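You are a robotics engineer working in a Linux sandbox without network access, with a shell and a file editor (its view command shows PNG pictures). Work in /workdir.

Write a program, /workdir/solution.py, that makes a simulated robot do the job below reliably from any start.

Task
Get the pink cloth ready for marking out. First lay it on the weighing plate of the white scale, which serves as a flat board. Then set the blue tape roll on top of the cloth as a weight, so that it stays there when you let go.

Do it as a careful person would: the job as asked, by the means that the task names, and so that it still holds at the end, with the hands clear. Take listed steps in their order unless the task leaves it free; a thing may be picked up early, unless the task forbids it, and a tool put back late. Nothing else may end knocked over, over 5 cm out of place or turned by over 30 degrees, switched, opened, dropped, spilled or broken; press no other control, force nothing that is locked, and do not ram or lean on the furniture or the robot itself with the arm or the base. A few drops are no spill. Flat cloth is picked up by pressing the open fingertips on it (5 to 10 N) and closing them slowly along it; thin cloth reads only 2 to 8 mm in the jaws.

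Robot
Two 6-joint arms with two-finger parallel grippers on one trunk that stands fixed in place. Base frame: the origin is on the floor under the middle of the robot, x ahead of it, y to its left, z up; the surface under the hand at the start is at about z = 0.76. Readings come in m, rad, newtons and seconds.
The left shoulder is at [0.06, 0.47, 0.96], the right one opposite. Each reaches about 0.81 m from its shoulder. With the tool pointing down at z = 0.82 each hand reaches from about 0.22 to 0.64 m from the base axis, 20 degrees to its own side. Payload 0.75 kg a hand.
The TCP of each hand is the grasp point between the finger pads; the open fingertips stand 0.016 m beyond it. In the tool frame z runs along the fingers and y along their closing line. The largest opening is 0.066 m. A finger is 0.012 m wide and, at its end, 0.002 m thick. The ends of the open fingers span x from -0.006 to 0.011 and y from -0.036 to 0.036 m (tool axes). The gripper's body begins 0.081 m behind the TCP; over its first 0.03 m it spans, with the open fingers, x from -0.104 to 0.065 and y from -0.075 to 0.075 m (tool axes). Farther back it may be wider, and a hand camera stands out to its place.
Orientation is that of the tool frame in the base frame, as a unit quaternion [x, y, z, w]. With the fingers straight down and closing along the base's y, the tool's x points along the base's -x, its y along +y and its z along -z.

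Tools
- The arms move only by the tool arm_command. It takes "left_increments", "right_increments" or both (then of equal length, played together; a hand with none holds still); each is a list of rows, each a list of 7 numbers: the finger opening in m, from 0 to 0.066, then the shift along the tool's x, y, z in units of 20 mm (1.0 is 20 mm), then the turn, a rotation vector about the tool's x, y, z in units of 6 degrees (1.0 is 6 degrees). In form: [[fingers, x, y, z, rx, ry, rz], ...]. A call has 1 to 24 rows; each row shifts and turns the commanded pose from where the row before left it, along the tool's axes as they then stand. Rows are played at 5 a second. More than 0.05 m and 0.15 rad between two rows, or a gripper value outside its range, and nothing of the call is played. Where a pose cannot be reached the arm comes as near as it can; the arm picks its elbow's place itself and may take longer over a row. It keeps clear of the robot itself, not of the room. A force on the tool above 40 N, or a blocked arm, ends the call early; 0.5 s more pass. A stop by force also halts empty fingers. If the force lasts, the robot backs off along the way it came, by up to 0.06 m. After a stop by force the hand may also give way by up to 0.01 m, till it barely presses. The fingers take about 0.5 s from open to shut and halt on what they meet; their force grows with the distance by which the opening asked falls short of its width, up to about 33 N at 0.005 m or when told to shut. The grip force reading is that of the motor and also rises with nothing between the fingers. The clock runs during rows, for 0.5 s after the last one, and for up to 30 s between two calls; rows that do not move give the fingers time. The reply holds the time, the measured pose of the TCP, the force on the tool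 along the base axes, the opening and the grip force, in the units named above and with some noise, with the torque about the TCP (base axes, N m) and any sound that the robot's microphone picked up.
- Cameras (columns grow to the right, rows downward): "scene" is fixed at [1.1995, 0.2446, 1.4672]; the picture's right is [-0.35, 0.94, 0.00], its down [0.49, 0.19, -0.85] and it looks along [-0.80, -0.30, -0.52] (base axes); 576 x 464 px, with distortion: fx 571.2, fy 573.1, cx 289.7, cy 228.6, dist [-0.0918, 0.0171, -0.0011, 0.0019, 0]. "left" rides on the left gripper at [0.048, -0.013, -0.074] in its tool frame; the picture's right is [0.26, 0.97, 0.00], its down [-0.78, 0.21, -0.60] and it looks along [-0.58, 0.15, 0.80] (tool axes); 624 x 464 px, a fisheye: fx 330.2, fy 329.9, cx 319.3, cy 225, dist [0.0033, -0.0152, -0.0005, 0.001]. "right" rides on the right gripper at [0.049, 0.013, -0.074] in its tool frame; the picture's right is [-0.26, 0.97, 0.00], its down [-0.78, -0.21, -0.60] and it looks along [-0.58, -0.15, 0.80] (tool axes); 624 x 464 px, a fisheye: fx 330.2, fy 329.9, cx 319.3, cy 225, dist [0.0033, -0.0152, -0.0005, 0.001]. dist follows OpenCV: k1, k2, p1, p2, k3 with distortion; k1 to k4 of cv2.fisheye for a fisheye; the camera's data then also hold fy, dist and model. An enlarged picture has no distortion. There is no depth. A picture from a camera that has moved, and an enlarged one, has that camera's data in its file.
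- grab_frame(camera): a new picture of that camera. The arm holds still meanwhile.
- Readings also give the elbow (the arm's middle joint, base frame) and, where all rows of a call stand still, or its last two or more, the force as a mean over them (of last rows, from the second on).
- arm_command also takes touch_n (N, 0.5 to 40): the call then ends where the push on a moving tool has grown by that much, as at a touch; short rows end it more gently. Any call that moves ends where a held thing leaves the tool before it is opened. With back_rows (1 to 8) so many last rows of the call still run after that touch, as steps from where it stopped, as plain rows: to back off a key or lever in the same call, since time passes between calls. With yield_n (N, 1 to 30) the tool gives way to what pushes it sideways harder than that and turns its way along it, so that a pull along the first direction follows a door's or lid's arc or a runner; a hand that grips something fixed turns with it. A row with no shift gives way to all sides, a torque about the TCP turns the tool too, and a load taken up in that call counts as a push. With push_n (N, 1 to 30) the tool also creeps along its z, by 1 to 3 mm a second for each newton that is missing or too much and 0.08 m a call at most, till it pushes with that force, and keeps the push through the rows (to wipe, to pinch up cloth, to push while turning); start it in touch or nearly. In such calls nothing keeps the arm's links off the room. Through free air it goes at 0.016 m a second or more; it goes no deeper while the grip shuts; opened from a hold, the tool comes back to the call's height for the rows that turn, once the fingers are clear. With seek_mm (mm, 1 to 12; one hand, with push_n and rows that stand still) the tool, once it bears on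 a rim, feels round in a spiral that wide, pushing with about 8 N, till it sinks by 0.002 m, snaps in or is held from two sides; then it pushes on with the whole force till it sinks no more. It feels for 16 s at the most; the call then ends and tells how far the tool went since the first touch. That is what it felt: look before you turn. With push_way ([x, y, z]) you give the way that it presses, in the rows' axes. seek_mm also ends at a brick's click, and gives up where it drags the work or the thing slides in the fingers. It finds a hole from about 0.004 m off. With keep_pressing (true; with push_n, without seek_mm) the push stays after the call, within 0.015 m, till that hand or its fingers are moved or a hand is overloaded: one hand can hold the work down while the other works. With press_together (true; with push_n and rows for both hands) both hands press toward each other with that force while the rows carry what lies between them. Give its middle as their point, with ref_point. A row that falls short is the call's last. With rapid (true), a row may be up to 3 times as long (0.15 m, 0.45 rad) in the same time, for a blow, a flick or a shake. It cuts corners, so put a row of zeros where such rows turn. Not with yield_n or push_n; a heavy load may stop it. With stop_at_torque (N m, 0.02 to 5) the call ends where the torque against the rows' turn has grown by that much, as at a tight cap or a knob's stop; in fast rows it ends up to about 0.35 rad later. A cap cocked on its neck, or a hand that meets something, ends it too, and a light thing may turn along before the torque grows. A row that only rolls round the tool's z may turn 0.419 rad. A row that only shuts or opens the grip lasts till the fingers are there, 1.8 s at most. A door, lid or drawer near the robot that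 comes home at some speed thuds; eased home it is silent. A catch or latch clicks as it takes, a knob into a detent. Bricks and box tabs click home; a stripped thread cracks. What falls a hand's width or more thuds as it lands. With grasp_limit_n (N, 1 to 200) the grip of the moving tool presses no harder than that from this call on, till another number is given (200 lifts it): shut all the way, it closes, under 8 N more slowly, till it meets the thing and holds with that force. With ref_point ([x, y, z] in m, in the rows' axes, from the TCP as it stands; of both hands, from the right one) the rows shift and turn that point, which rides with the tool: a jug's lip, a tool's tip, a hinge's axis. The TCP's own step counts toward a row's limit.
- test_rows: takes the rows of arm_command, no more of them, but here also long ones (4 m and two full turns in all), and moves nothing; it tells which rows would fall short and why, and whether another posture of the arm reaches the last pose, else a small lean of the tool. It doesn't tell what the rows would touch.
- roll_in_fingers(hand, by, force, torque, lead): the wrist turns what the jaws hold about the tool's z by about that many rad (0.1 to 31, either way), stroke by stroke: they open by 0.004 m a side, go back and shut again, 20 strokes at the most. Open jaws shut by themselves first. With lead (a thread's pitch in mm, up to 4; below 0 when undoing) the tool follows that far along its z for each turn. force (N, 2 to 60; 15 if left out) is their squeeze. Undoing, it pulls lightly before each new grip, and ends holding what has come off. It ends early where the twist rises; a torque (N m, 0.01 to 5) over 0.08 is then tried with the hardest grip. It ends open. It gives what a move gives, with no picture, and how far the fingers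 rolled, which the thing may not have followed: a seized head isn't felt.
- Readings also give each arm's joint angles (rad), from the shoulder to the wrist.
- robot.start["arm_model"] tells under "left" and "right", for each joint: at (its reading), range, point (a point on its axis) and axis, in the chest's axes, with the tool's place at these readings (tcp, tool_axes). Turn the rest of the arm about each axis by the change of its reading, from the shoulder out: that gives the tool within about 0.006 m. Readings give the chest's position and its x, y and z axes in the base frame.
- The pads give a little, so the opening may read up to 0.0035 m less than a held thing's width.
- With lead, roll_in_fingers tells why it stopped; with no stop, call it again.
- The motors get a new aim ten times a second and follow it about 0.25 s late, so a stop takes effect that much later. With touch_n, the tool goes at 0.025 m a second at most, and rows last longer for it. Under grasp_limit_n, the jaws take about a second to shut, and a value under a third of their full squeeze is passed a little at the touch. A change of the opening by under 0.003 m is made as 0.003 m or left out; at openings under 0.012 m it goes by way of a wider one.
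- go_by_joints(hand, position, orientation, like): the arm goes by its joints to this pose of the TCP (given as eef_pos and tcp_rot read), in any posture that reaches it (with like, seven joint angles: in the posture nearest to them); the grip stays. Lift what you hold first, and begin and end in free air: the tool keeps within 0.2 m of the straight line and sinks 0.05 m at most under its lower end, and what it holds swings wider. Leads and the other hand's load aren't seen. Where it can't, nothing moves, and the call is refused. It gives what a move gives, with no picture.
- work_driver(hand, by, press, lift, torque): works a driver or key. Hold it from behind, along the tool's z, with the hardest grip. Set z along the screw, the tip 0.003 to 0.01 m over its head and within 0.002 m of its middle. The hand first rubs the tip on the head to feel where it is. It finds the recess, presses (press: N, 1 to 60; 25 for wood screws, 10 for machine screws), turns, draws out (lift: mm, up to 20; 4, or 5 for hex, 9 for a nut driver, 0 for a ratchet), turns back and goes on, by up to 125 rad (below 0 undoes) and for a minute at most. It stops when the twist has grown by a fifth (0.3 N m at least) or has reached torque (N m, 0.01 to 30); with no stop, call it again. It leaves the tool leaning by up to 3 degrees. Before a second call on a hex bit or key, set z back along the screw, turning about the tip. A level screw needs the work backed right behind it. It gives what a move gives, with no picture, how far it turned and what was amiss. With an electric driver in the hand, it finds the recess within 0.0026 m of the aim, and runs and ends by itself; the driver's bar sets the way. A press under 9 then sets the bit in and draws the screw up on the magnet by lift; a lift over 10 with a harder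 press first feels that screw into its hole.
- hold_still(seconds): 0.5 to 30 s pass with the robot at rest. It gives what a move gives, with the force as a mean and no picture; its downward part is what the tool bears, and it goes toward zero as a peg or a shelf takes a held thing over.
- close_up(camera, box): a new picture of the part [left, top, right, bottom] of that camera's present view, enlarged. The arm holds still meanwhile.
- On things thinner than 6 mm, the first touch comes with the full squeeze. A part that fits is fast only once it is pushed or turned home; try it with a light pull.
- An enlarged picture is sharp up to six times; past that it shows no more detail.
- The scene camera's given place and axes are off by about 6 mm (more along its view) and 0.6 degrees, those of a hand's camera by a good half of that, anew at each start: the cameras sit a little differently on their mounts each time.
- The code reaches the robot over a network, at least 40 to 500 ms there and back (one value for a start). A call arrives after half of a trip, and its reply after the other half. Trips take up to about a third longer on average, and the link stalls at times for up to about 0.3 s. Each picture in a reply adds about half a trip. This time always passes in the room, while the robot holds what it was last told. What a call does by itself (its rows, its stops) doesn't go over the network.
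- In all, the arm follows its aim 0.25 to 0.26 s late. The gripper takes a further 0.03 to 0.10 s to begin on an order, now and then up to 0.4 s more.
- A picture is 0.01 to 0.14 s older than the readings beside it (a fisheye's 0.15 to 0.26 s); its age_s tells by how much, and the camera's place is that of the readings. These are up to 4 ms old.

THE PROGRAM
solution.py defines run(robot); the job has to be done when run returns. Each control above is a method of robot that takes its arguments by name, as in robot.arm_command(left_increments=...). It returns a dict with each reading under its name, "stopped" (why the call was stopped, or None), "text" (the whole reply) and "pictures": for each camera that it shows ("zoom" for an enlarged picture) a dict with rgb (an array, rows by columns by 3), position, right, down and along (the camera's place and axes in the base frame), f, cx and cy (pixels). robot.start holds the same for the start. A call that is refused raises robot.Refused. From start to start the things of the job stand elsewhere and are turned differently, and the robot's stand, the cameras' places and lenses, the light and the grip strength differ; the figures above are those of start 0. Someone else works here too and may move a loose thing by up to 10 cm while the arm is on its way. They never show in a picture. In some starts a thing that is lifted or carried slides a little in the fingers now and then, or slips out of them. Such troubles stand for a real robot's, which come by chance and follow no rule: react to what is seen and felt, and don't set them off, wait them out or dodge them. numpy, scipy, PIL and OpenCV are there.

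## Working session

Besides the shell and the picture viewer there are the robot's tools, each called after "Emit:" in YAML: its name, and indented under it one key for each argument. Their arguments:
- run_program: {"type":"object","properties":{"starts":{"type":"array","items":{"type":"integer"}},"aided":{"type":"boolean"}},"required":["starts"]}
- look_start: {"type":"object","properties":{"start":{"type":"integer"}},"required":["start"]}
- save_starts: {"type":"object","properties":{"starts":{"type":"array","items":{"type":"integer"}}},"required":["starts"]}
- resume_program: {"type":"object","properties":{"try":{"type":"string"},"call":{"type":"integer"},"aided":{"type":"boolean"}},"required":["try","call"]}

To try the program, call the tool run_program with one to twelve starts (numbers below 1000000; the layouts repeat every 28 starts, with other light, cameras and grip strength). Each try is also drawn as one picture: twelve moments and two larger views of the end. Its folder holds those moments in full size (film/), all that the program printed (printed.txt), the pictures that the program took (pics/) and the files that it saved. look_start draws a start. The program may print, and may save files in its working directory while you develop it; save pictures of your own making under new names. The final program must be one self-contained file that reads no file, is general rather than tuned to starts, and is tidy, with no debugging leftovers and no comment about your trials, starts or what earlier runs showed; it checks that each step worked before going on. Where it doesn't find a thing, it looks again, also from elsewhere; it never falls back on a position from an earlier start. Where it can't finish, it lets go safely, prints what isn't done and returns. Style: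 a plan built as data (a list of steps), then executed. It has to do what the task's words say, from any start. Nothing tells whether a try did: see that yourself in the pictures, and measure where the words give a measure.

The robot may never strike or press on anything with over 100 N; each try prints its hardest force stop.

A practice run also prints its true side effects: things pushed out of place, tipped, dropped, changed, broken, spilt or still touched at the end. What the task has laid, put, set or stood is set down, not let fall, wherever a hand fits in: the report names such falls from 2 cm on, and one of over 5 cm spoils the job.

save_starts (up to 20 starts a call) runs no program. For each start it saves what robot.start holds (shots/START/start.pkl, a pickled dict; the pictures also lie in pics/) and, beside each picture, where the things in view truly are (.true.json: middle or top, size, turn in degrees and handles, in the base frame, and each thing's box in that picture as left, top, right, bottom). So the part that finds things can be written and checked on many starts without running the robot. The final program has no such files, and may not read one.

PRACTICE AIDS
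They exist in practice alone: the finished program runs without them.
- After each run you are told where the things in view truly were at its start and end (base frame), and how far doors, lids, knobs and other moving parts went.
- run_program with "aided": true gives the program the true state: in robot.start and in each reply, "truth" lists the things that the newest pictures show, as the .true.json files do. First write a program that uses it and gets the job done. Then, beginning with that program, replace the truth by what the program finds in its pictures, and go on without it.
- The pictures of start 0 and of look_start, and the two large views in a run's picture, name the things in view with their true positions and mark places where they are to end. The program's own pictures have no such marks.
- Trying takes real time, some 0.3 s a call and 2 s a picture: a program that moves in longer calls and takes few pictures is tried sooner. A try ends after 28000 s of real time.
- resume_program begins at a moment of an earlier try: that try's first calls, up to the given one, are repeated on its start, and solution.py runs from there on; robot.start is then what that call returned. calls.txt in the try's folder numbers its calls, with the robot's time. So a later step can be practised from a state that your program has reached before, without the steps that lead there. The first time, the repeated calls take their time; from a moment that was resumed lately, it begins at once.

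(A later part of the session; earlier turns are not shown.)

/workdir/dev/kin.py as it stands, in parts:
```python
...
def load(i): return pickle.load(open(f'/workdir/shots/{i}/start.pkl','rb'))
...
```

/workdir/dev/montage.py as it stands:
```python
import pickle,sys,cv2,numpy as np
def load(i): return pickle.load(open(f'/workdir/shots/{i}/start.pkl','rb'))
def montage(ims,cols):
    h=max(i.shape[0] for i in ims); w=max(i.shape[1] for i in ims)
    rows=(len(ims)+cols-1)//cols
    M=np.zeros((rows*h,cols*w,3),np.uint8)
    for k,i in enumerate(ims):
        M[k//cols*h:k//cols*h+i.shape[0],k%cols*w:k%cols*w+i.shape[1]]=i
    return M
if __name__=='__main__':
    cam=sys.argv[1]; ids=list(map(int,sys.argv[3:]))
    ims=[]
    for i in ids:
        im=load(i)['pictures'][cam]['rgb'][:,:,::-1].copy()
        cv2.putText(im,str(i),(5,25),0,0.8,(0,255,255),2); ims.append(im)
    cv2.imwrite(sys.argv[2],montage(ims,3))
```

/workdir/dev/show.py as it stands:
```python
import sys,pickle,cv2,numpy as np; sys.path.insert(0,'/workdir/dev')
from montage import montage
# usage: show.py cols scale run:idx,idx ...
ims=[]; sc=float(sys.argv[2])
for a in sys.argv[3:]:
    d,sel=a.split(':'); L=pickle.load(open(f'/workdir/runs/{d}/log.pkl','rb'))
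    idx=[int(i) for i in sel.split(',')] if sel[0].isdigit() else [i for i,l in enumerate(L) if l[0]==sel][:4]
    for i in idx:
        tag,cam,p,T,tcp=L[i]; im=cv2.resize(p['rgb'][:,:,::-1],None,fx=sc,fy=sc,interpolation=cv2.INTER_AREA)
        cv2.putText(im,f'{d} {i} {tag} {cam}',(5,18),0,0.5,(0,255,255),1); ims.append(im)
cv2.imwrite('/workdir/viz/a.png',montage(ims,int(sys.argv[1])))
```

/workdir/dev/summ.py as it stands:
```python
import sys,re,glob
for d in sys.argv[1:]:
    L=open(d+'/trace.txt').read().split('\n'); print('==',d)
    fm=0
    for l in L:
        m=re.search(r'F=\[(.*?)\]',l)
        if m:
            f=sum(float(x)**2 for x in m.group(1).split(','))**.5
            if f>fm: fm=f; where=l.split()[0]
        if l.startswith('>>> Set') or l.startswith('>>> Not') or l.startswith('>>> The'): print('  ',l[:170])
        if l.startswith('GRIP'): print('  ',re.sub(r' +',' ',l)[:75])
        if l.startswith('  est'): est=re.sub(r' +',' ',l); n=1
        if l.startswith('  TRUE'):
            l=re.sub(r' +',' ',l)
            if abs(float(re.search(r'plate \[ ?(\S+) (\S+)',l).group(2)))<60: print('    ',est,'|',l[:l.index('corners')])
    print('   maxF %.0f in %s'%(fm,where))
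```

Emit:
run_program:
  starts: [105,109,110,115,119,101,111,114,117,118]
  aided: true

```text
start 105: the program ran to its end; ended at 313 s after 227 calls; force stops 0; side effects: none; picture: runs/015_start105/film.png
truly, at the start (base frame, m): pink cloth middle [0.481, -0.001, 0.778], its own corners [[0.476, 0.005, 0.761], [0.501, -0.019, 0.761], [0.494, 0.005, 0.761], [0.465, 0.012, 0.761]], 31% lying open; kitchen scale pan top [0.418, 0.206, 0.778], turned -90.0 degrees; masking tape middle [0.338, -0.046, 0.772], turned 63.0 degrees; kitchen scale tare button middle [0.314, 0.151, 0.779], slid to -0.0 (shut 0.0, open 0.002); kitchen scale middle [0.4, 0.206, 0.769], turned -90.0 degrees; fan shell middle [0.4, -0.314, 0.797], turned 31.0 degrees; fan shell middle [0.492, -0.298, 0.809], turned -67.0 degrees; foam tray middle [0.425, -0.325, 0.785], turned -88.0 degrees; fan shell middle [0.529, -0.303, 0.824], turned -71.0 degrees; small button middle [0.303, -0.478, 0.785], turned -121.0 degrees; small button middle [0.325, -0.484, 0.787], turned 100.0 degrees; small button middle [0.312, -0.482, 0.784], turned -106.0 degrees; small button middle [0.345, -0.483, 0.782], turned 15.0 degrees; small button middle [0.342, -0.493, 0.789], turned -38.0 degrees; small button middle [0.353, -0.488, 0.782], turned 32.0 degrees; small button middle [0.298, -0.49, 0.784], turned -44.0 degrees
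truly, at the end (base frame, m): pink cloth middle [0.396, 0.211, 0.784], its own corners [[0.412, 0.224, 0.795], [0.483, 0.164, 0.793], [0.39, 0.187, 0.779], [0.373, 0.22, 0.781]], 31% lying open; kitchen scale pan top [0.418, 0.205, 0.778], turned -90.0 degrees; masking tape middle [0.417, 0.209, 0.794], turned 43.0 degrees; fan shell middle [0.4, -0.314, 0.797], turned 31.0 degrees; small button middle [0.303, -0.478, 0.785], turned -121.0 degrees; small button middle [0.325, -0.484, 0.787], turned 100.0 degrees; small button middle [0.312, -0.482, 0.784], turned -106.0 degrees; small button middle [0.317, -0.483, 0.782], turned 1.0 degrees; small button middle [0.342, -0.493, 0.789], turned -38.0 degrees; small button middle [0.345, -0.483, 0.782], turned 15.0 degrees; small button middle [0.298, -0.49, 0.784], turned -44.0 degrees; small button middle [0.302, -0.486, 0.78], turned -13.0 degrees; small button middle [0.335, -0.485, 0.781], turned -62.0 degrees; foam tray middle [0.425, -0.325, 0.785], turned -88.0 degrees; small button middle [0.353, -0.488, 0.782], turned 32.0 degrees; small button middle [0.317, -0.497, 0.782], turned -127.0 degrees
truly, parts that move: kitchen scale tare button slides from 0 (shut) to 2 (open) mm: -0 at the start, -0 to -0 on the way, -0 at the end; socket lead turns from 0 (shut) to 105 (open) degrees: -80 at the start, -80 to -80 on the way, -80 at the end; socket lead turns from 0 (shut) to 105 (open) degrees: -80 at the start, -80 to -80 on the way, -80 at the end
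Working so that the cloth lies on the weighing plate.
Working so that the cloth lies on the weighing plate.
Working so that the tape roll rests on the cloth.
Setback: the roll is not in the fingers
Working so that the tape roll rests on the cloth.
Setback: stopped in row 3 (left hand): the held thing left the tool; the commanded pose is now the measured one
Working so that the tape roll rests on the cloth.
Setback: stopped in row 3 (left hand): the held thing left the tool; the commanded pose is now the measured one
Working so that the tape roll rests on the cloth.
Done: the cloth lies on the plate with the tape roll on it.

start 109: the program ran to its end; ended at 184 s after 120 calls; force stops 0; side effects: none; picture: runs/015_start109/film.png
truly, at the start (base frame, m): pink cloth middle [0.481, -0.151, 0.778], its own corners [[0.476, -0.145, 0.761], [0.501, -0.169, 0.761], [0.494, -0.145, 0.761], [0.465, -0.138, 0.761]], 31% lying open; kitchen scale pan top [0.418, 0.024, 0.778], turned -90.0 degrees; masking tape middle [0.326, -0.153, 0.772], turned 79.0 degrees; kitchen scale tare button middle [0.314, -0.031, 0.779], slid to -0.0 (shut 0.0, open 0.002); kitchen scale middle [0.4, 0.024, 0.769], turned -90.0 degrees; fan shell middle [0.492, -0.448, 0.809], turned -67.0 degrees; fan shell middle [0.401, -0.464, 0.797], turned 31.0 degrees; fan shell middle [0.529, -0.453, 0.824], turned -71.0 degrees; foam tray middle [0.425, -0.475, 0.785], turned -88.0 degrees; small button middle [0.345, -0.632, 0.782], turned 15.0 degrees; small button middle [0.325, -0.634, 0.787], turned 100.0 degrees; small button middle [0.304, -0.628, 0.785], turned -121.0 degrees; small button middle [0.327, -0.632, 0.783], turned 53.0 degrees; small button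 middle [0.312, -0.632, 0.784], turned -106.0 degrees; small button middle [0.336, -0.635, 0.781], turned -62.0 degrees; small button middle [0.353, -0.638, 0.782], turned 32.0 degrees
truly, at the end (base frame, m): pink cloth middle [0.412, 0.023, 0.782], its own corners [[0.411, 0.025, 0.78], [0.428, 0.02, 0.779], [0.442, 0.033, 0.783], [0.413, 0.027, 0.779]], 39% lying open; kitchen scale pan top [0.418, 0.024, 0.778], turned -90.0 degrees; masking tape middle [0.427, 0.016, 0.795], turned 48.0 degrees; fan shell middle [0.401, -0.464, 0.797], turned 31.0 degrees; socket lead middle [0.388, 0.456, 0.783], turned to -80.0 degrees (shut 0.0, open 105.0); wired fan shell middle [0.39, 0.46, 0.777], turned 4.0 degrees; foam tray middle [0.425, -0.475, 0.785], turned -88.0 degrees; passed tote middle [0.385, 0.49, 0.79], turned -92.0 degrees; fan shell middle [0.492, -0.448, 0.809], turned -67.0 degrees; fan shell middle [0.529, -0.453, 0.824], turned -71.0 degrees; socket lead middle [0.388, 0.534, 0.783], turned to -80.0 degrees (shut 0.0, open 105.0); wired fan shell middle [0.39, 0.535, 0.777], turned -2.0 degrees; small button middle [0.304, -0.628, 0.785], turned -121.0 degrees; small button middle [0.325, -0.634, 0.787], turned 100.0 degrees; small button middle [0.312, -0.632, 0.784], turned -106.0 degrees; small button middle [0.327, -0.632, 0.783], turned 53.0 degrees
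truly, parts that move: kitchen scale tare button slides from 0 (shut) to 2 (open) mm: -0 at the start, -0 to -0 on the way, -0 at the end; socket lead turns from 0 (shut) to 105 (open) degrees: -80 at the start, -80 to -80 on the way, -80 at the end; socket lead turns from 0 (shut) to 105 (open) degrees: -80 at the start, -80 to -80 on the way, -80 at the end; socket lead turns from 0 (shut) to 105 (open) degrees: -80 at the start, -80 to -80 on the way, -80 at the end
Working so that the cloth lies on the weighing plate.
Working so that the tape roll rests on the cloth.
Setback: a finger met something before it was astride the roll
Working so that the tape roll rests on the cloth.
Done: the cloth lies on the plate with the tape roll on it.

start 110: the program ran to its end; ended at 241 s after 158 calls; force stops 0; side effects: none; picture: runs/015_start110/film.png
truly, at the start (base frame, m): pink cloth middle [0.481, -0.001, 0.778], its own corners [[0.476, 0.005, 0.761], [0.501, -0.019, 0.761], [0.494, 0.005, 0.761], [0.465, 0.012, 0.761]], 31% lying open; kitchen scale pan top [0.385, 0.19, 0.778], turned -90.0 degrees; masking tape middle [0.323, -0.009, 0.772], turned -26.0 degrees; kitchen scale tare button middle [0.281, 0.135, 0.779], slid to -0.0 (shut 0.0, open 0.002); kitchen scale middle [0.367, 0.19, 0.769], turned -90.0 degrees; fan shell middle [0.401, -0.314, 0.797], turned 31.0 degrees; foam tray middle [0.425, -0.325, 0.785], turned -88.0 degrees; fan shell middle [0.492, -0.298, 0.809], turned -67.0 degrees; fan shell middle [0.529, -0.303, 0.824], turned -71.0 degrees; small button middle [0.304, -0.478, 0.785], turned -121.0 degrees; small button middle [0.312, -0.482, 0.784], turned -106.0 degrees; small button middle [0.325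, -0.484, 0.787], turned 100.0 degrees; small button middle [0.327, -0.482, 0.783], turned 53.0 degrees; small button middle [0.317, -0.483, 0.782], turned 1.0 degrees
truly, at the end (base frame, m): pink cloth middle [0.358, 0.204, 0.783], its own corners [[0.365, 0.22, 0.781], [0.434, 0.114, 0.783], [0.352, 0.21, 0.779], [0.339, 0.243, 0.779]], 48% lying open; kitchen scale pan top [0.385, 0.19, 0.778], turned -90.0 degrees; masking tape middle [0.383, 0.195, 0.793], turned -27.0 degrees; fan shell middle [0.401, -0.314, 0.797], turned 31.0 degrees; small button middle [0.304, -0.478, 0.785], turned -121.0 degrees; small button middle [0.325, -0.484, 0.787], turned 100.0 degrees; small button middle [0.312, -0.482, 0.784], turned -106.0 degrees; small button middle [0.317, -0.483, 0.782], turned 1.0 degrees; small button middle [0.298, -0.49, 0.784], turned -44.0 degrees; small button middle [0.342, -0.493, 0.789], turned -38.0 degrees; small button middle [0.302, -0.486, 0.78], turned -13.0 degrees; small button middle [0.345, -0.482, 0.782], turned 15.0 degrees; foam tray middle [0.425, -0.325, 0.785], turned -88.0 degrees; small button middle [0.336, -0.485, 0.781], turned -62.0 degrees; small button middle [0.317, -0.496, 0.782], turned -127.0 degrees; small button middle [0.312, -0.493, 0.779], turned 44.0 degrees
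truly, parts that move: kitchen scale tare button slides from 0 (shut) to 2 (open) mm: -0 at the start, -0 to -0 on the way, -0 at the end; socket lead turns from 0 (shut) to 105 (open) degrees: -80 at the start, -80 to -80 on the way, -80 at the end; socket lead turns from 0 (shut) to 105 (open) degrees: -80 at the start, -80 to -80 on the way, -80 at the end; socket lead turns from 0 (shut) to 105 (open) degrees: -0 at the start, -0 to -0 on the way, -0 at the end; socket lead turns from 0 (shut) to 105 (open) degrees: 0 at the start, 0 to 0 on the way, 0 at the end; socket lead turns from 0 (shut) to 105 (open) degrees: 0 at the start, 0 to 0 on the way, 0 at the end; socket lead turns from 0 (shut) to 105 (open) degrees: 0 at the start, 0 to 0 on the way, 0 at the end; socket lead turns from 0 (shut) to 105 (open) degrees: -0 at the start, -0 to -0 on the way, -0 at the end
Working so that the cloth lies on the weighing plate.
Working so that the cloth lies on the weighing plate.
Working so that the tape roll rests on the cloth.
Done: the cloth lies on the plate with the tape roll on it.

start 115: the program ran to its end; ended at 121 s after 105 calls; force stops 0; side effects: none; picture: runs/015_start115/film.png
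truly, at the start (base frame, m): pink cloth middle [0.431, -0.001, 0.778], its own corners [[0.426, 0.005, 0.761], [0.451, -0.019, 0.761], [0.444, 0.005, 0.761], [0.415, 0.012, 0.761]], 31% lying open; kitchen scale pan top [0.331, 0.19, 0.778], turned -90.0 degrees; masking tape middle [0.288, -0.056, 0.772], turned -53.0 degrees; kitchen scale middle [0.313, 0.19, 0.769], turned -90.0 degrees; kitchen scale tare button middle [0.227, 0.135, 0.779], slid to -0.0 (shut 0.0, open 0.002); fan shell middle [0.442, -0.298, 0.809], turned -67.0 degrees; fan shell middle [0.479, -0.303, 0.824], turned -71.0 degrees; fan shell middle [0.351, -0.314, 0.797], turned 31.0 degrees; foam tray middle [0.375, -0.325, 0.785], turned -88.0 degrees
truly, at the end (base frame, m): pink cloth middle [0.33, 0.183, 0.783], its own corners [[0.31, 0.214, 0.78], [0.412, 0.101, 0.779], [0.334, 0.184, 0.78], [0.317, 0.187, 0.779]], 44% lying open; kitchen scale pan top [0.331, 0.19, 0.778], turned -90.0 degrees; masking tape middle [0.344, 0.181, 0.794], turned -46.0 degrees; fan shell middle [0.351, -0.314, 0.797], turned 31.0 degrees; foam tray middle [0.375, -0.325, 0.785], turned -88.0 degrees; small button middle [0.275, -0.484, 0.787], turned 100.0 degrees; fan shell middle [0.442, -0.298, 0.809], turned -67.0 degrees; small button middle [0.295, -0.482, 0.782], turned 15.0 degrees; small button middle [0.292, -0.493, 0.789], turned -38.0 degrees; small button middle [0.277, -0.482, 0.783], turned 53.0 degrees; small button middle [0.254, -0.478, 0.785], turned -121.0 degrees; small button middle [0.262, -0.482, 0.784], turned -106.0 degrees; small button middle [0.286, -0.485, 0.781], turned -62.0 degrees; small button middle [0.303, -0.488, 0.782], turned 32.0 degrees; small button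 middle [0.267, -0.483, 0.782], turned 1.0 degrees; fan shell middle [0.479, -0.303, 0.824], turned -71.0 degrees
truly, parts that move: kitchen scale tare button slides from 0 (shut) to 2 (open) mm: -0 at the start, -0 to -0 on the way, -0 at the end; socket lead turns from 0 (shut) to 105 (open) degrees: -80 at the start, -80 to -80 on the way, -80 at the end; socket lead turns from 0 (shut) to 105 (open) degrees: -80 at the start, -80 to -80 on the way, -80 at the end
Working so that the cloth lies on the weighing plate.
Working so that the tape roll rests on the cloth.
Done: the cloth lies on the plate with the tape roll on it.

start 119: the program ran to its end; ended at 190 s after 144 calls; force stops 0; side effects: none; picture: runs/015_start119/film.png
truly, at the start (base frame, m): pink cloth middle [0.431, -0.001, 0.778], its own corners [[0.426, 0.005, 0.761], [0.451, -0.019, 0.761], [0.444, 0.005, 0.761], [0.415, 0.012, 0.761]], 31% lying open; kitchen scale pan top [0.342, 0.19, 0.778], turned -90.0 degrees; masking tape middle [0.285, -0.044, 0.772], turned 174.0 degrees; kitchen scale middle [0.324, 0.19, 0.769], turned -90.0 degrees; kitchen scale tare button middle [0.238, 0.135, 0.779], slid to -0.0 (shut 0.0, open 0.002); fan shell middle [0.442, -0.298, 0.809], turned -67.0 degrees; fan shell middle [0.479, -0.303, 0.824], turned -71.0 degrees; fan shell middle [0.35, -0.314, 0.797], turned 31.0 degrees; foam tray middle [0.375, -0.325, 0.785], turned -88.0 degrees
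truly, at the end (base frame, m): pink cloth middle [0.327, 0.203, 0.784], its own corners [[0.327, 0.219, 0.803], [0.395, 0.182, 0.779], [0.296, 0.185, 0.779], [0.313, 0.215, 0.78]], 30% lying open; kitchen scale pan top [0.342, 0.19, 0.778], turned -90.0 degrees; masking tape middle [0.338, 0.198, 0.795], turned -178.0 degrees; fan shell middle [0.35, -0.314, 0.797], turned 31.0 degrees; foam tray middle [0.375, -0.325, 0.785], turned -88.0 degrees; fan shell middle [0.442, -0.298, 0.809], turned -67.0 degrees; small button middle [0.275, -0.484, 0.787], turned 100.0 degrees; small button middle [0.295, -0.483, 0.782], turned 15.0 degrees; small button middle [0.277, -0.482, 0.783], turned 53.0 degrees; small button middle [0.292, -0.493, 0.789], turned -38.0 degrees; small button middle [0.253, -0.478, 0.785], turned -121.0 degrees; small button middle [0.262, -0.482, 0.784], turned -106.0 degrees; fan shell middle [0.479, -0.303, 0.824], turned -71.0 degrees; small button middle [0.285, -0.485, 0.781], turned -62.0 degrees; small button middle [0.267, -0.483, 0.782], turned 1.0 degrees; small button middle [0.303, -0.488, 0.782], turned 32.0 degrees
truly, parts that move: kitchen scale tare button slides from 0 (shut) to 2 (open) mm: -0 at the start, -0 to -0 on the way, -0 at the end; socket lead turns from 0 (shut) to 105 (open) degrees: -80 at the start, -80 to -80 on the way, -80 at the end; socket lead turns from 0 (shut) to 105 (open) degrees: -80 at the start, -80 to -80 on the way, -80 at the end
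Working so that the cloth lies on the weighing plate.
Working so that the cloth lies on the weighing plate.
Working so that the tape roll rests on the cloth.
Done: the cloth lies on the plate with the tape roll on it.

start 101: the program ran to its end; ended at 164 s after 110 calls; force stops 0; side effects: none; picture: runs/015_start101/film.png
truly, at the start (base frame, m): pink cloth middle [0.431, -0.101, 0.778], its own corners [[0.426, -0.095, 0.761], [0.451, -0.119, 0.761], [0.444, -0.095, 0.761], [0.415, -0.088, 0.761]], 31% lying open; kitchen scale pan top [0.368, 0.113, 0.778], turned -90.0 degrees; masking tape middle [0.293, -0.131, 0.772], turned 99.0 degrees; kitchen scale middle [0.35, 0.113, 0.769], turned -90.0 degrees; kitchen scale tare button middle [0.264, 0.058, 0.779], slid to -0.0 (shut 0.0, open 0.002); fan shell middle [0.442, -0.398, 0.809], turned -67.0 degrees; fan shell middle [0.35, -0.414, 0.797], turned 31.0 degrees; fan shell middle [0.479, -0.403, 0.824], turned -71.0 degrees; foam tray middle [0.375, -0.425, 0.785], turned -88.0 degrees; small button middle [0.295, -0.583, 0.782], turned 15.0 degrees; small button middle [0.275, -0.584, 0.787], turned 100.0 degrees; small button middle [0.277, -0.582, 0.783], turned 53.0 degrees; small button middle [0.253, -0.578, 0.785], turned -121.0 degrees; small button middle [0.303, -0.588, 0.782], turned 32.0 degrees; small button middle [0.285, -0.585, 0.781], turned -62.0 degrees; small button middle [0.262, -0.582, 0.784], turned -106.0 degrees
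truly, at the end (base frame, m): pink cloth middle [0.363, 0.117, 0.782], its own corners [[0.364, 0.114, 0.786], [0.358, 0.113, 0.779], [0.355, 0.132, 0.779], [0.347, 0.127, 0.779]], 39% lying open; kitchen scale pan top [0.368, 0.113, 0.778], turned -90.0 degrees; masking tape middle [0.367, 0.12, 0.795], turned 116.0 degrees; fan shell middle [0.35, -0.414, 0.797], turned 31.0 degrees; foam tray middle [0.375, -0.425, 0.785], turned -88.0 degrees; fan shell middle [0.442, -0.398, 0.809], turned -67.0 degrees; fan shell middle [0.479, -0.403, 0.824], turned -71.0 degrees; socket lead middle [0.338, 0.506, 0.783], turned to -80.0 degrees (shut 0.0, open 105.0); wired fan shell middle [0.34, 0.51, 0.777], turned 4.0 degrees; charging socket middle [0.364, 0.512, 0.77], turned 4.0 degrees; passed tote middle [0.335, 0.54, 0.79], turned -92.0 degrees; small button middle [0.275, -0.584, 0.787], turned 100.0 degrees; small button middle [0.253, -0.578, 0.785], turned -121.0 degrees; small button middle [0.295, -0.583, 0.782], turned 15.0 degrees; small button middle [0.277, -0.582, 0.783], turned 53.0 degrees; small button middle [0.262, -0.582, 0.784], turned -106.0 degrees
truly, parts that move: kitchen scale tare button slides from 0 (shut) to 2 (open) mm: -0 at the start, -0 to -0 on the way, -0 at the end; socket lead turns from 0 (shut) to 105 (open) degrees: -80 at the start, -80 to -80 on the way, -80 at the end; socket lead turns from 0 (shut) to 105 (open) degrees: -80 at the start, -80 to -80 on the way, -80 at the end; socket lead turns from 0 (shut) to 105 (open) degrees: -80 at the start, -80 to -80 on the way, -80 at the end
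Working so that the cloth lies on the weighing plate.
Working so that the tape roll rests on the cloth.
Done: the cloth lies on the plate with the tape roll on it.

start 111: the program ran to its end; ended at 132 s after 106 calls; force stops 0; side effects: none; picture: runs/015_start111/film.png
truly, at the start (base frame, m): pink cloth middle [0.481, -0.101, 0.778], its own corners [[0.476, -0.095, 0.761], [0.501, -0.119, 0.761], [0.494, -0.095, 0.761], [0.465, -0.088, 0.761]], 31% lying open; kitchen scale pan top [0.395, 0.09, 0.778], turned -90.0 degrees; masking tape middle [0.318, -0.18, 0.772], turned -119.0 degrees; fan shell middle [0.529, -0.403, 0.824], turned -71.0 degrees; fan shell middle [0.492, -0.398, 0.809], turned -67.0 degrees; fan shell middle [0.401, -0.414, 0.797], turned 31.0 degrees; foam tray middle [0.425, -0.425, 0.785], turned -88.0 degrees; kitchen scale tare button middle [0.291, 0.035, 0.779], slid to -0.0 (shut 0.0, open 0.002); kitchen scale middle [0.377, 0.09, 0.769], turned -90.0 degrees; small button middle [0.345, -0.582, 0.782], turned 15.0 degrees; small button middle [0.353, -0.588, 0.782], turned 32.0 degrees; small button middle [0.342, -0.593, 0.789], turned -38.0 degrees; small button middle [0.325, -0.584, 0.787], turned 100.0 degrees; small button middle [0.327, -0.582, 0.783], turned 53.0 degrees; small button middle [0.336, -0.585, 0.781], turned -62.0 degrees; small button middle [0.356, -0.6, 0.782], turned 49.0 degrees
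truly, at the end (base frame, m): pink cloth middle [0.396, 0.076, 0.782], its own corners [[0.394, 0.075, 0.781], [0.475, 0.016, 0.783], [0.418, 0.098, 0.779], [0.393, 0.078, 0.779]], 46% lying open; kitchen scale pan top [0.395, 0.09, 0.778], turned -90.0 degrees; masking tape middle [0.397, 0.082, 0.795], turned -140.0 degrees; fan shell middle [0.401, -0.414, 0.797], turned 31.0 degrees; foam tray middle [0.425, -0.425, 0.785], turned -88.0 degrees; fan shell middle [0.492, -0.398, 0.809], turned -67.0 degrees; socket lead middle [0.388, 0.506, 0.783], turned to -80.0 degrees (shut 0.0, open 105.0); wired fan shell middle [0.39, 0.51, 0.777], turned 4.0 degrees; fan shell middle [0.529, -0.403, 0.824], turned -71.0 degrees; charging socket middle [0.413, 0.512, 0.77], turned 4.0 degrees; passed tote middle [0.385, 0.54, 0.79], turned -92.0 degrees; small button middle [0.304, -0.578, 0.785], turned -121.0 degrees; small button middle [0.325, -0.584, 0.787], turned 100.0 degrees; small button middle [0.312, -0.582, 0.784], turned -106.0 degrees; small button middle [0.327, -0.582, 0.783], turned 53.0 degrees; small button middle [0.317, -0.583, 0.782], turned 1.0 degrees
truly, parts that move: kitchen scale tare button slides from 0 (shut) to 2 (open) mm: -0 at the start, -0 to -0 on the way, -0 at the end; socket lead turns from 0 (shut) to 105 (open) degrees: -80 at the start, -80 to -80 on the way, -80 at the end; socket lead turns from 0 (shut) to 105 (open) degrees: -80 at the start, -80 to -80 on the way, -80 at the end; socket lead turns from 0 (shut) to 105 (open) degrees: -80 at the start, -80 to -80 on the way, -80 at the end
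Working so that the cloth lies on the weighing plate.
Working so that the tape roll rests on the cloth.
Done: the cloth lies on the plate with the tape roll on it.

start 114: the program ran to its end; ended at 288 s after 179 calls; force stops 1, the hardest at 40 N; side effects: none; picture: runs/015_start114/film.png
truly, at the start (base frame, m): pink cloth middle [0.481, -0.051, 0.778], its own corners [[0.476, -0.045, 0.761], [0.501, -0.069, 0.761], [0.494, -0.045, 0.761], [0.465, -0.038, 0.761]], 31% lying open; kitchen scale pan top [0.418, 0.151, 0.778], turned -90.0 degrees; masking tape middle [0.319, -0.084, 0.772], turned -46.0 degrees; kitchen scale tare button middle [0.314, 0.096, 0.779], slid to -0.0 (shut 0.0, open 0.002); kitchen scale middle [0.4, 0.151, 0.769], turned -90.0 degrees; fan shell middle [0.401, -0.364, 0.797], turned 31.0 degrees; fan shell middle [0.492, -0.348, 0.809], turned -67.0 degrees; foam tray middle [0.425, -0.375, 0.785], turned -88.0 degrees; fan shell middle [0.529, -0.353, 0.824], turned -71.0 degrees
truly, at the end (base frame, m): pink cloth middle [0.399, 0.148, 0.784], its own corners [[0.395, 0.166, 0.789], [0.486, 0.09, 0.781], [0.432, 0.154, 0.798], [0.347, 0.164, 0.782]], 37% lying open; kitchen scale pan top [0.418, 0.151, 0.778], turned -90.0 degrees; masking tape middle [0.414, 0.148, 0.794], turned -52.0 degrees; fan shell middle [0.401, -0.364, 0.797], turned 31.0 degrees; foam tray middle [0.425, -0.375, 0.785], turned -88.0 degrees; small button middle [0.304, -0.528, 0.785], turned -121.0 degrees; fan shell middle [0.492, -0.348, 0.809], turned -67.0 degrees; small button middle [0.325, -0.534, 0.787], turned 100.0 degrees; small button middle [0.312, -0.532, 0.784], turned -106.0 degrees; small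 button middle [0.327, -0.532, 0.783], turned 53.0 degrees; small button middle [0.317, -0.533, 0.782], turned 1.0 degrees; small button middle [0.345, -0.532, 0.782], turned 15.0 degrees; small button middle [0.342, -0.543, 0.789], turned -38.0 degrees; small button middle [0.298, -0.54, 0.784], turned -45.0 degrees; small button middle [0.302, -0.536, 0.78], turned -13.0 degrees; small button middle [0.336, -0.535, 0.781], turned -62.0 degrees
truly, parts that move: kitchen scale tare button slides from 0 (shut) to 2 (open) mm: -0 at the start, -0 to -0 on the way, -0 at the end; socket lead turns from 0 (shut) to 105 (open) degrees: -80 at the start, -80 to -80 on the way, -80 at the end; socket lead turns from 0 (shut) to 105 (open) degrees: -80 at the start, -80 to -80 on the way, -80 at the end
Working so that the cloth lies on the weighing plate.
Setback: the cloth is not in the fingers
Working so that the cloth lies on the weighing plate.
Working so that the cloth lies on the weighing plate.
Working so that the tape roll rests on the cloth.
Setback: stopped in row 1 (left hand): the force on the tool passed its limit at 40 N (the readings are from after the stop); the commanded pose is now the measured one
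Done: the cloth lies on the plate with the tape roll on it.

start 117: the program ran to its end; ended at 707 s after 459 calls; force stops 0; side effects: none; picture: runs/015_start117/film.png
truly, at the start (base frame, m): pink cloth middle [0.431, -0.001, 0.778], its own corners [[0.426, 0.005, 0.761], [0.451, -0.019, 0.761], [0.444, 0.005, 0.761], [0.415, 0.012, 0.761]], 31% lying open; kitchen scale pan top [0.345, 0.19, 0.778], turned -90.0 degrees; masking tape middle [0.257, -0.111, 0.772], turned -8.0 degrees; kitchen scale tare button middle [0.241, 0.135, 0.779], slid to -0.0 (shut 0.0, open 0.002); kitchen scale middle [0.327, 0.19, 0.769], turned -90.0 degrees; fan shell middle [0.35, -0.314, 0.797], turned 31.0 degrees; fan shell middle [0.442, -0.298, 0.809], turned -67.0 degrees; fan shell middle [0.479, -0.303, 0.824], turned -71.0 degrees; foam tray middle [0.375, -0.325, 0.785], turned -88.0 degrees
truly, at the end (base frame, m): pink cloth middle [0.371, 0.252, 0.784], its own corners [[0.376, 0.271, 0.783], [0.371, 0.167, 0.788], [0.351, 0.213, 0.779], [0.363, 0.281, 0.768]], 33% lying open; kitchen scale pan top [0.345, 0.19, 0.778], turned -90.0 degrees; masking tape middle [0.38, 0.203, 0.794], turned 1.0 degrees; fan shell middle [0.35, -0.314, 0.797], turned 31.0 degrees; foam tray middle [0.375, -0.325, 0.785], turned -88.0 degrees; small button middle [0.275, -0.484, 0.787], turned 100.0 degrees; small button middle [0.295, -0.483, 0.782], turned 15.0 degrees; small button middle [0.292, -0.493, 0.789], turned -38.0 degrees; fan shell middle [0.442, -0.298, 0.809], turned -67.0 degrees; small button middle [0.277, -0.482, 0.783], turned 53.0 degrees; small button middle [0.253, -0.478, 0.785], turned -121.0 degrees; small button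 middle [0.262, -0.482, 0.784], turned -106.0 degrees; small button middle [0.285, -0.485, 0.781], turned -62.0 degrees; small button middle [0.267, -0.483, 0.782], turned 1.0 degrees; small button middle [0.303, -0.488, 0.782], turned 32.0 degrees; fan shell middle [0.479, -0.303, 0.824], turned -71.0 degrees
truly, parts that move: kitchen scale tare button slides from 0 (shut) to 2 (open) mm: -0 at the start, -0 to -0 on the way, -0 at the end; socket lead turns from 0 (shut) to 105 (open) degrees: -80 at the start, -80 to -80 on the way, -80 at the end; socket lead turns from 0 (shut) to 105 (open) degrees: -80 at the start, -80 to -80 on the way, -80 at the end
Working so that the cloth lies on the weighing plate.
Working so that the cloth lies on the weighing plate.
Working so that the cloth lies on the weighing plate.
Working so that the cloth lies on the weighing plate.
Working so that the cloth lies on the weighing plate.
Working so that the cloth lies on the weighing plate.
Working so that the cloth lies on the weighing plate.
Working so that the cloth lies on the weighing plate.
Working so that the cloth lies on the weighing plate.
Working so that the tape roll rests on the cloth.
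Setback: a finger met something before it was astride the roll
Working so that the tape roll rests on the cloth.
Setback: stopped in row 3 (left hand): the held thing left the tool; the commanded pose is now the measured one
Working so that the tape roll rests on the cloth.
Not done: the tape roll is out of the cloth's way.
Not done: the cloth lies on the weighing plate.
Not done: the tape roll rests on the cloth.

start 118: the program ran to its end; ended at 134 s after 105 calls; force stops 0; side effects: none; picture: runs/015_start118/film.png
truly, at the start (base frame, m): pink cloth middle [0.431, -0.051, 0.778], its own corners [[0.426, -0.045, 0.761], [0.451, -0.069, 0.761], [0.444, -0.045, 0.761], [0.415, -0.038, 0.761]], 31% lying open; kitchen scale pan top [0.342, 0.14, 0.778], turned -90.0 degrees; masking tape middle [0.277, -0.095, 0.772], turned 39.0 degrees; kitchen scale middle [0.324, 0.14, 0.769], turned -90.0 degrees; kitchen scale tare button middle [0.238, 0.085, 0.779], slid to -0.0 (shut 0.0, open 0.002); fan shell middle [0.35, -0.364, 0.797], turned 31.0 degrees; fan shell middle [0.442, -0.348, 0.809], turned -67.0 degrees; fan shell middle [0.479, -0.353, 0.824], turned -71.0 degrees; foam tray middle [0.375, -0.375, 0.785], turned -88.0 degrees
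truly, at the end (base frame, m): pink cloth middle [0.318, 0.135, 0.784], its own corners [[0.322, 0.15, 0.779], [0.365, 0.058, 0.796], [0.312, 0.113, 0.779], [0.313, 0.153, 0.779]], 34% lying open; kitchen scale pan top [0.342, 0.14, 0.778], turned -90.0 degrees; masking tape middle [0.336, 0.125, 0.794], turned 64.0 degrees; fan shell middle [0.35, -0.364, 0.797], turned 31.0 degrees; foam tray middle [0.375, -0.375, 0.785], turned -88.0 degrees; fan shell middle [0.442, -0.348, 0.809], turned -67.0 degrees; fan shell middle [0.479, -0.353, 0.824], turned -71.0 degrees; small button middle [0.275, -0.534, 0.787], turned 100.0 degrees; small button middle [0.253, -0.528, 0.785], turned -121.0 degrees; small button middle [0.295, -0.533, 0.782], turned 15.0 degrees; small button middle [0.277, -0.532, 0.783], turned 53.0 degrees; small button middle [0.262, -0.532, 0.784], turned -106.0 degrees; small button middle [0.292, -0.543, 0.789], turned -38.0 degrees; small button middle [0.267, -0.533, 0.782], turned 1.0 degrees; small button middle [0.285, -0.535, 0.781], turned -62.0 degrees; small button middle [0.303, -0.538, 0.782], turned 32.0 degrees
truly, parts that move: kitchen scale tare button slides from 0 (shut) to 2 (open) mm: -0 at the start, -0 to -0 on the way, -0 at the end; socket lead turns from 0 (shut) to 105 (open) degrees: -80 at the start, -80 to -80 on the way, -80 at the end; socket lead turns from 0 (shut) to 105 (open) degrees: -80 at the start, -80 to -80 on the way, -80 at the end
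Working so that the cloth lies on the weighing plate.
Working so that the tape roll rests on the cloth.
Done: the cloth lies on the plate with the tape roll on it.
```

```bash
cd /workdir && python3 dev/summ.py runs/015_start{117,105,110,114,119,118}
```

```text
== runs/015_start117
   GRIP left [ 18. -51. -44.] 0 1.0 cloth [5. 9.1] s=0.86
      est cloth-plate [ 13. -20.] roll-cloth [ -97. -280.] |  TRUE cloth-plate [ 10. -15. 9.] open 0.42 roll-cloth [ -98. -286. -15.] tilt 0 
   GRIP left [ 0. -45. -44.] 0 0.0 cloth [ 7.1 -2.7] s=0.98
      est cloth-plate [31. 6.] roll-cloth [-115. -308.] |  TRUE cloth-plate [29. 10. 12.] open 0.37 roll-cloth [-117. -311. -18.] tilt 0 
   GRIP left [ 0. -40. -44.] 0 0.0 cloth [ 5.6 -1. ] s=0.94
      est cloth-plate [32. -0.] roll-cloth [-116. -301.] |  TRUE cloth-plate [30. 5. 13.] open 0.34 roll-cloth [-118. -306. -19.] tilt 0 
   GRIP left [ 0. -41. -44.] 0 0.0 cloth [ 5.1 -1.7] s=0.98
      est cloth-plate [30. 8.] roll-cloth [-114. -309.] |  TRUE cloth-plate [27. 12. 14.] open 0.33 roll-cloth [-115. -313. -20.] tilt 0 
   GRIP left [ 0. -40. -44.] 0 0.0 cloth [ 7. -1.1] s=0.96
      est cloth-plate [29. 7.] roll-cloth [-113. -308.] |  TRUE cloth-plate [25. 11. 14.] open 0.33 roll-cloth [-113. -312. -20.] tilt 0 
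   GRIP left [ 0. -40. -44.] 0 0.0 cloth [ 7.9 -1.3] s=0.97
      est cloth-plate [32. 6.] roll-cloth [-116. -307.] |  TRUE cloth-plate [27. 10. 15.] open 0.33 roll-cloth [-115. -311. -21.] tilt 0 
   GRIP left [ 0. -40. -44.] 0 0.0 cloth [ 7.8 -0.8] s=0.97
      est cloth-plate [30. 5.] roll-cloth [-114. -307.] |  TRUE cloth-plate [25. 9. 15.] open 0.32 roll-cloth [-113. -310. -21.] tilt 0 
   GRIP left [ 0. -40. -44.] 0 0.0 cloth [8.7 0.1] s=1.00
      est cloth-plate [34. 10.] roll-cloth [-119. -312.] |  TRUE cloth-plate [29. 12. 15.] open 0.32 roll-cloth [-117. -313. -21.] tilt 0 
   GRIP left [ 0. -40. -44.] 0 0.0 cloth [9.1 1.5] s=0.99
      est cloth-plate [28. 6.] roll-cloth [-112. -308.] |  TRUE cloth-plate [23. 8. 15.] open 0.33 roll-cloth [-111. -309. -21.] tilt 0 
   GRIP left [ 26. -82. -41.] -0.047 2.3 roll [6.8 0.1] s=0.91 z=0.785 sl=[-0.
   >>> Setback: a finger met something before it was astride the roll
      est cloth-plate [29. 6.] roll-cloth [ -45. -291.] |  TRUE cloth-plate [23. 8. 15.] open 0.33 roll-cloth [ -42. -293. -21.] tilt 0 
   GRIP left [ 22. -36. -41.] -0.047 1.5 roll [11.3 6.9] s=0.87 z=0.785 sl=[-0
   >>> Setback: stopped in row 3 (left hand): the held thing left the tool; the commanded pose is now the measured one
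      est cloth-plate [28. 6.] roll-cloth [ -40. -279.] |  TRUE cloth-plate [23. 8. 15.] open 0.33 roll-cloth [ -38. -281. -21.] tilt 0 
   GRIP left [ 20. -35. -41.] -0.047 1.3 roll [10.7 6. ] s=0.84 z=0.785 sl=[-0
   >>> Not done: the tape roll is out of the cloth's way.
   >>> Not done: the cloth lies on the weighing plate.
   >>> Not done: the tape roll rests on the cloth.
   maxF 33 in draw_cloth_free
== runs/015_start105
   GRIP left [ 22. -49. -37.] 0 1.5 cloth [-13.1 11.3] s=1.00
      est cloth-plate [ 15. -11.] roll-cloth [ -94. -240.] |  TRUE cloth-plate [ 7. -4. 12.] open 0.27 roll-cloth [ -87. -248. -18.] tilt 0 
   GRIP left [ 0. -37. -37.] 0 0.0 cloth [ 2. -3.3] s=1.00
      est cloth-plate [-4. 4.] roll-cloth [ -75. -254.] |  TRUE cloth-plate [-12. 7. 17.] open 0.25 roll-cloth [ -68. -258. -23.] tilt 0 
   GRIP left [ 10. -30. -37.] -0.047 0.4 roll [-2.5 9.1] s=0.82 z=0.785 sl=[-0
   >>> Setback: the roll is not in the fingers
      est cloth-plate [-4. 5.] roll-cloth [ -28. -305.] |  TRUE cloth-plate [-12. 7. 17.] open 0.25 roll-cloth [ -21. -308. -23.] tilt 0 
   GRIP left [ 28. -36. -37.] -0.047 2.5 roll [-2.2 9.1] s=0.82 z=0.785 sl=[0.
   >>> Setback: stopped in row 3 (left hand): the held thing left the tool; the commanded pose is now the measured one
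      est cloth-plate [-4. 4.] roll-cloth [ -37. -296.] |  TRUE cloth-plate [-12. 7. 17.] open 0.25 roll-cloth [ -29. -299. -23.] tilt 0 
   GRIP left [ 24. -37. -37.] -0.047 2.0 roll [-2.9 9.3] s=0.80 z=0.785 sl=[-0
   >>> Setback: stopped in row 3 (left hand): the held thing left the tool; the commanded pose is now the measured one
      est cloth-plate [-4. 4.] roll-cloth [ -23. -224.] |  TRUE cloth-plate [-12. 7. 17.] open 0.25 roll-cloth [ -16. -228. -23.] tilt 0 
   GRIP left [ 12. -28. -37.] -0.047 0.5 roll [-3.1 8.6] s=0.80 z=0.785 sl=[-0
      est cloth-plate [-18. 9.] roll-cloth [18. -5.] |  TRUE cloth-plate [-22. 6. 6.] open 0.31 roll-cloth [21. -2. 10.] tilt 4 
   maxF 36 in draw_cloth_free
== runs/015_start110
   GRIP left [ 22. -48. -41.] 0 1.5 cloth [-3.8 12.6] s=0.87
      est cloth-plate [ 14. -24.] roll-cloth [ -74. -174.] |  TRUE cloth-plate [ 3. -16. 10.] open 0.46 roll-cloth [ -65. -183. -16.] tilt 0 
   GRIP left [ 0. -42. -41.] 0 0.0 cloth [ 9.8 -6.6] s=0.94
      est cloth-plate [-5. 3.] roll-cloth [ -56. -201.] |  TRUE cloth-plate [-15. 12. 11.] open 0.44 roll-cloth [ -47. -211. -17.] tilt 0 
   GRIP left [ 2. -41. -41.] -0.047 0.1 roll [-0.7 1.9] s=0.83 z=0.785 sl=[0. 
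      est cloth-plate [-21. 7.] roll-cloth [20. -1.] |  TRUE cloth-plate [-27. 14. 5.] open 0.48 roll-cloth [25. -9. 10.] tilt 2 
   maxF 33 in draw_cloth_free
== runs/015_start114
   GRIP left [ 34. -51. -42.] 0 3.7 cloth [2.9 6.5] s=0.81
   >>> Setback: the cloth is not in the fingers
   GRIP left [ 30. -52. -42.] 0 2.6 cloth [ 3.4 13.3] s=0.99
      est cloth-plate [ 2. -20.] roll-cloth [ -99. -214.] |  TRUE cloth-plate [ -6. -17. 14.] open 0.37 roll-cloth [ -93. -218. -20.] tilt 0 
   GRIP left [ 0. -43. -42.] 0 0.0 cloth [ 9.8 -4.7] s=0.93
      est cloth-plate [-9. -2.] roll-cloth [ -87. -233.] |  TRUE cloth-plate [-14. -1. 15.] open 0.31 roll-cloth [ -85. -234. -21.] tilt 0 
   GRIP left [ 18. -37. -43.] -0.047 1.1 roll [1.9 2.7] s=0.86 z=0.785 sl=[0. 
   >>> Setback: stopped in row 1 (left hand): the force on the tool passed its limit at 40 N (the readings are from after the stop); the commanded pose is now the measured o
      est cloth-plate [-23. 1.] roll-cloth [20. -4.] |  TRUE cloth-plate [-19. -3. 6.] open 0.37 roll-cloth [15. 0. 10.] tilt 3 
   maxF 36 in draw_cloth_free
== runs/015_start119
   GRIP left [ 16. -52. -45.] 0 0.8 cloth [-5.5 8.8] s=1.00
      est cloth-plate [ 16. -23.] roll-cloth [ -72. -211.] |  TRUE cloth-plate [ 4. -16. 13.] open 0.3 roll-cloth [ -61. -218. -19.] tilt 0 
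   GRIP left [ 0. -45. -45.] 0 0.0 cloth [11.3 -5.2] s=0.98
      est cloth-plate [-8. 10.] roll-cloth [ -47. -243.] |  TRUE cloth-plate [-15. 11. 15.] open 0.29 roll-cloth [ -42. -245. -21.] tilt 0 
   GRIP left [ 8. -54. -44.] -0.047 0.2 roll [-2.2 2.8] s=0.70 z=0.785 sl=[-0.
      est cloth-plate [-10. 19.] roll-cloth [ 6. -10.] |  TRUE cloth-plate [-15. 13. 6.] open 0.3 roll-cloth [11. -5. 11.] tilt 3 
   maxF 31 in draw_cloth_free
== runs/015_start118
   GRIP left [ 28. -55. -66.] 0 2.3 cloth [-2.2 9.1] s=0.94
      est cloth-plate [ -5. -13.] roll-cloth [ -60. -225.] |  TRUE cloth-plate [ -7. -10. 11.] open 0.36 roll-cloth [ -58. -225. -17.] tilt 0 
   GRIP left [ 24. -78. -52.] -0.047 1.7 roll [5.9 9.5] s=0.80 z=0.785 sl=[-0.
      est cloth-plate [-27. 3.] roll-cloth [ 22. -17.] |  TRUE cloth-plate [-24. -5. 6.] open 0.34 roll-cloth [ 18. -10. 10.] tilt 3 
   maxF 34 in draw_cloth_free
```

```bash
cd /workdir && python3 - <<'E'
import pickle
L=pickle.load(open('runs/015_start117/log.pkl','rb'))
print([(i,l[0],l[1]) for i,l in enumerate(L) if l[1]!='scene'])
E
```

```text
[(1, 'survey', 'left'), (2, 'reach_for', 'left'), (3, 'hover_cloth', 'left'), (7, 'survey', 'left'), (8, 'reach_for', 'left'), (9, 'hover_cloth', 'left'), (13, 'survey', 'left'), (14, 'reach_for', 'left'), (15, 'hover_cloth', 'left'), (19, 'survey', 'left'), (20, 'reach_for', 'left'), (21, 'hover_cloth', 'left'), (25, 'survey', 'left'), (26, 'reach_for', 'left'), (27, 'hover_cloth', 'left'), (31, 'survey', 'left'), (32, 'reach_for', 'left'), (33, 'hover_cloth', 'left'), (37, 'survey', 'left'), (38, 'reach_for', 'left'), (39, 'hover_cloth', 'left'), (43, 'survey', 'left'), (44, 'reach_for', 'left'), (45, 'hover_cloth', 'left'), (49, 'survey', 'left'), (50, 'reach_for', 'left'), (51, 'hover_cloth',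 'left'), (55, 'survey', 'left'), (56, 'reach_for', 'left'), (58, 'survey', 'left'), (59, 'reach_for', 'left'), (61, 'survey', 'left'), (62, 'reach_for', 'left'), (63, 'hover_roll', 'left'), (67, 'survey', 'left')]
```

```bash
cd /workdir && python3 dev/show.py 4 0.62 015_start117:7,8,9,10,13,14,15,16,19,63,64,67; awk '/Working so that the cloth/{n++} n==3' runs/015_start117/trace.txt | cut -c1-170
```

```text
>>> Working so that the cloth lies on the weighing plate.
  reach_for      t=145.2 l p=[0.355  0.2184 0.9248] lag=[-3.7  2.8  4.8] F=[-9.8, 7.5, -0.6] w=0.0658 
  reach_for      t=146.4 l p=[0.3596 0.2145 0.9115] lag=[ 0.9 -1.1  7.5] F=[0.6, -2.0, 4.9] w=0.0658 
    see left cloth [2.  4.4] s=0.94 [0. 0. 0.] [0. 0. 0.]
GRIP left [  0. -40. -44.] 0 0.0 cloth [ 5.6 -1. ] s=0.94
  pinch_cloth    t=150.2 l p=[0.3764 0.2    0.863 ] lag=[-3.2  1.   4. ] F=[-9.7, 8.0, 2.2] w=0.0658 
  pinch_cloth    t=151.8 l p=[0.3802 0.197  0.8338] lag=[ 0.6 -2.   6.8] F=[1.9, -2.9, 5.6] w=0.0658 
  pinch_cloth    t=153.6 l p=[0.3796 0.1982 0.8121] lag=[ 0.6 -2.9  6.9] F=[1.8, -2.7, 4.5] w=0.0658 
  pinch_cloth    t=154.6 l p=[0.3801 0.198  0.8081] lag=[ 1.1 -3.1  6.9] F=[1.2, -1.1, 5.2] w=0.0658 
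  pinch_cloth    t=155.6 l p=[0.3803 0.198  0.8045] lag=[ 1.3 -3.1  7.3] F=[2.1, -1.7, 5.6] w=0.0658 
  pinch_cloth    t=156.6 l p=[0.3801 0.1979 0.8005] lag=[ 1.1 -3.2  7.3] F=[1.2, -2.3, 5.3] w=0.0658 
  pinch_cloth    t=157.6 l p=[0.3801 0.1979 0.7964] lag=[ 1.1 -3.2  7.2] F=[2.9, -1.8, 5.4] w=0.0658 
  pinch_cloth    t=158.7 l p=[0.3808 0.1974 0.7956] lag=[ 1.8 -3.7 10.4] F=[-1.4, 0.4, 11.2] w=0.0658 
  pinch_cloth    t=159.7 l p=[0.3821 0.1964 0.7955] lag=[ 3.1 -4.7 14.3] F=[-2.4, 0.7, 15.8] w=0.0658 
  pinch_cloth    t=162.0 l p=[0.3829 0.1954 0.7953] lag=[ 3.9 -5.7 14.1] F=[0.1, -0.3, 15.4] w=0.0502 
  pinch_cloth    t=163.9 l p=[0.3835 0.1949 0.7954] lag=[ 4.5 -6.2 14.2] F=[5.1, -3.0, 17.9] w=0.0348 
  pinch_cloth    t=165.2 l p=[0.3832 0.1944 0.7955] lag=[ 4.2 -6.7 14.3] F=[-5.0, 4.3, 13.2] w=0.0179 
  pinch_cloth    t=171.2 l p=[0.3832 0.1942 0.7955] lag=[ 4.2 -6.9 14.3] F=[-0.8, -0.2, 13.8] w=0.0034 
  carry          t=173.2 l p=[0.3731 0.2032 0.8232] lag=[ -5.9   2.1 -10.5] F=[-1.1, 0.4, -8.4] w=0.0034 
  carry          t=174.6 l p=[0.3741 0.2029 0.8475] lag=[ -4.9   1.8 -11. ] F=[-1.3, -0.2, -9.0] w=0.0034 
  carry          t=176.1 l p=[0.3481 0.1916 0.8526] lag=[-1.3  0.3 -6.4] F=[10.8, -9.4, -3.3] w=0.0034 
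    see scene scale [34.4 -5.8] s=1.15 [-0. -0.  0.] [ 0. -0.  0.]
  follow_scale   t=181.0 l p=[0.3758 0.1908 0.8577] lag=[-3.  -0.2  3.5] F=[-10.9, 7.7, 0.5] w=0.0034 
  lay_cloth      t=182.6 l p=[0.3789 0.1882 0.8255] lag=[ 0.1 -2.8  7.5] F=[1.5, -1.9, 5.5] w=0.0034 
  lay_cloth      t=184.5 l p=[0.3789 0.1902 0.8021] lag=[ 0.2 -3.5  6.6] F=[1.9, -1.9, 5.7] w=0.0034 
  lay_cloth      t=190.3 l p=[0.3782 0.1913 0.8001] lag=[-0.5 -2.4  4.6] F=[1.4, 0.2, 3.2] w=0.0204 
  lay_cloth      t=191.5 l p=[0.3782 0.1915 0.7999] lag=[-0.5 -2.2  4.4] F=[-0.4, 1.0, 3.2] w=0.0354 
  lay_cloth      t=192.7 l p=[0.3783 0.1918 0.7997] lag=[-0.4 -1.9  4.2] F=[-1.2, 0.8, 3.2] w=0.0504 
  lay_cloth      t=193.9 l p=[0.3785 0.1919 0.7997] lag=[-0.2 -1.8  4.2] F=[-0.8, 0.2, 3.0] w=0.066 
  lay_cloth      t=197.3 l p=[0.3757 0.1943 0.9051] lag=[ -3.    0.6 -10.7] F=[0.3, 0.6, -7.4] w=0.066 
  lay_cloth      t=198.6 l p=[0.3753 0.1952 0.9193] lag=[ -3.4   1.5 -11.4] F=[-1.2, -0.1, -7.9] w=0.066 
  survey         t=200.8 l p=[0.3005 0.3571 0.9986] lag=[ 0.5 -2.9 -1.4] F=[9.2, -5.2, 1.2] w=0.066 
    see scene scale [ 5.  -5.3] s=1.85 [0. 0. 0.] [ 0.  0. -0.]
    see scene cloth [  8.5 -10.1] s=1.00 [0. 0. 0.] [ 0.  0. -0.]
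    see scene roll [ 8.8 -5.4] s=0.99 z=0.785 sl=[0. 0.] [ 0. -0.  0.] [-0.  0.  0.]
  survey         t=204.2 l p=[0.305  0.2295 1.003 ] lag=[-2.2  2.5  3. ] F=[-8.4, 9.3, -5.2] w=0.066 
    see left scale [6.4 5.3] s=1.42 [-0.  0.  2.] [-1.2 -1.8 -0. ]
    see left cloth [ 7.1 -4.8] s=1.00 [-0. -2.  1.] [-1.6 -2.  -2.9]
SURVEY scale [5.5 0.1] s=1.42 | cloth [ 7.1 -4.8] s=1.00 | roll [9.3 0. ] s=0.99 z=0.785 sl=[0. 0.]
  est cloth-plate [32. -0.] roll-cloth [-116. -301.]
  TRUE cloth-plate [30.  5. 13.] open 0.34 roll-cloth [-118. -306.  -19.] tilt 0 corners [[103.0, -43.0, 7.0], [15.0, 81.0, 15.0], [-22.0, 39.0, 18.0], [33.0, -73.0, 3.0]Traceback (most recent call last):
  File "/workdir/dev/show.py", line 9, in <module>
    tag,cam,p,T,tcp=L[i]; im=cv2.resize(p['rgb'][:,:,::-1],None,fx=sc,fy=sc,interpolation=cv2.INTER_AREA)
    ^^^^^^^^^^^^^^^
ValueError: too many values to unpack (expected 5)
```

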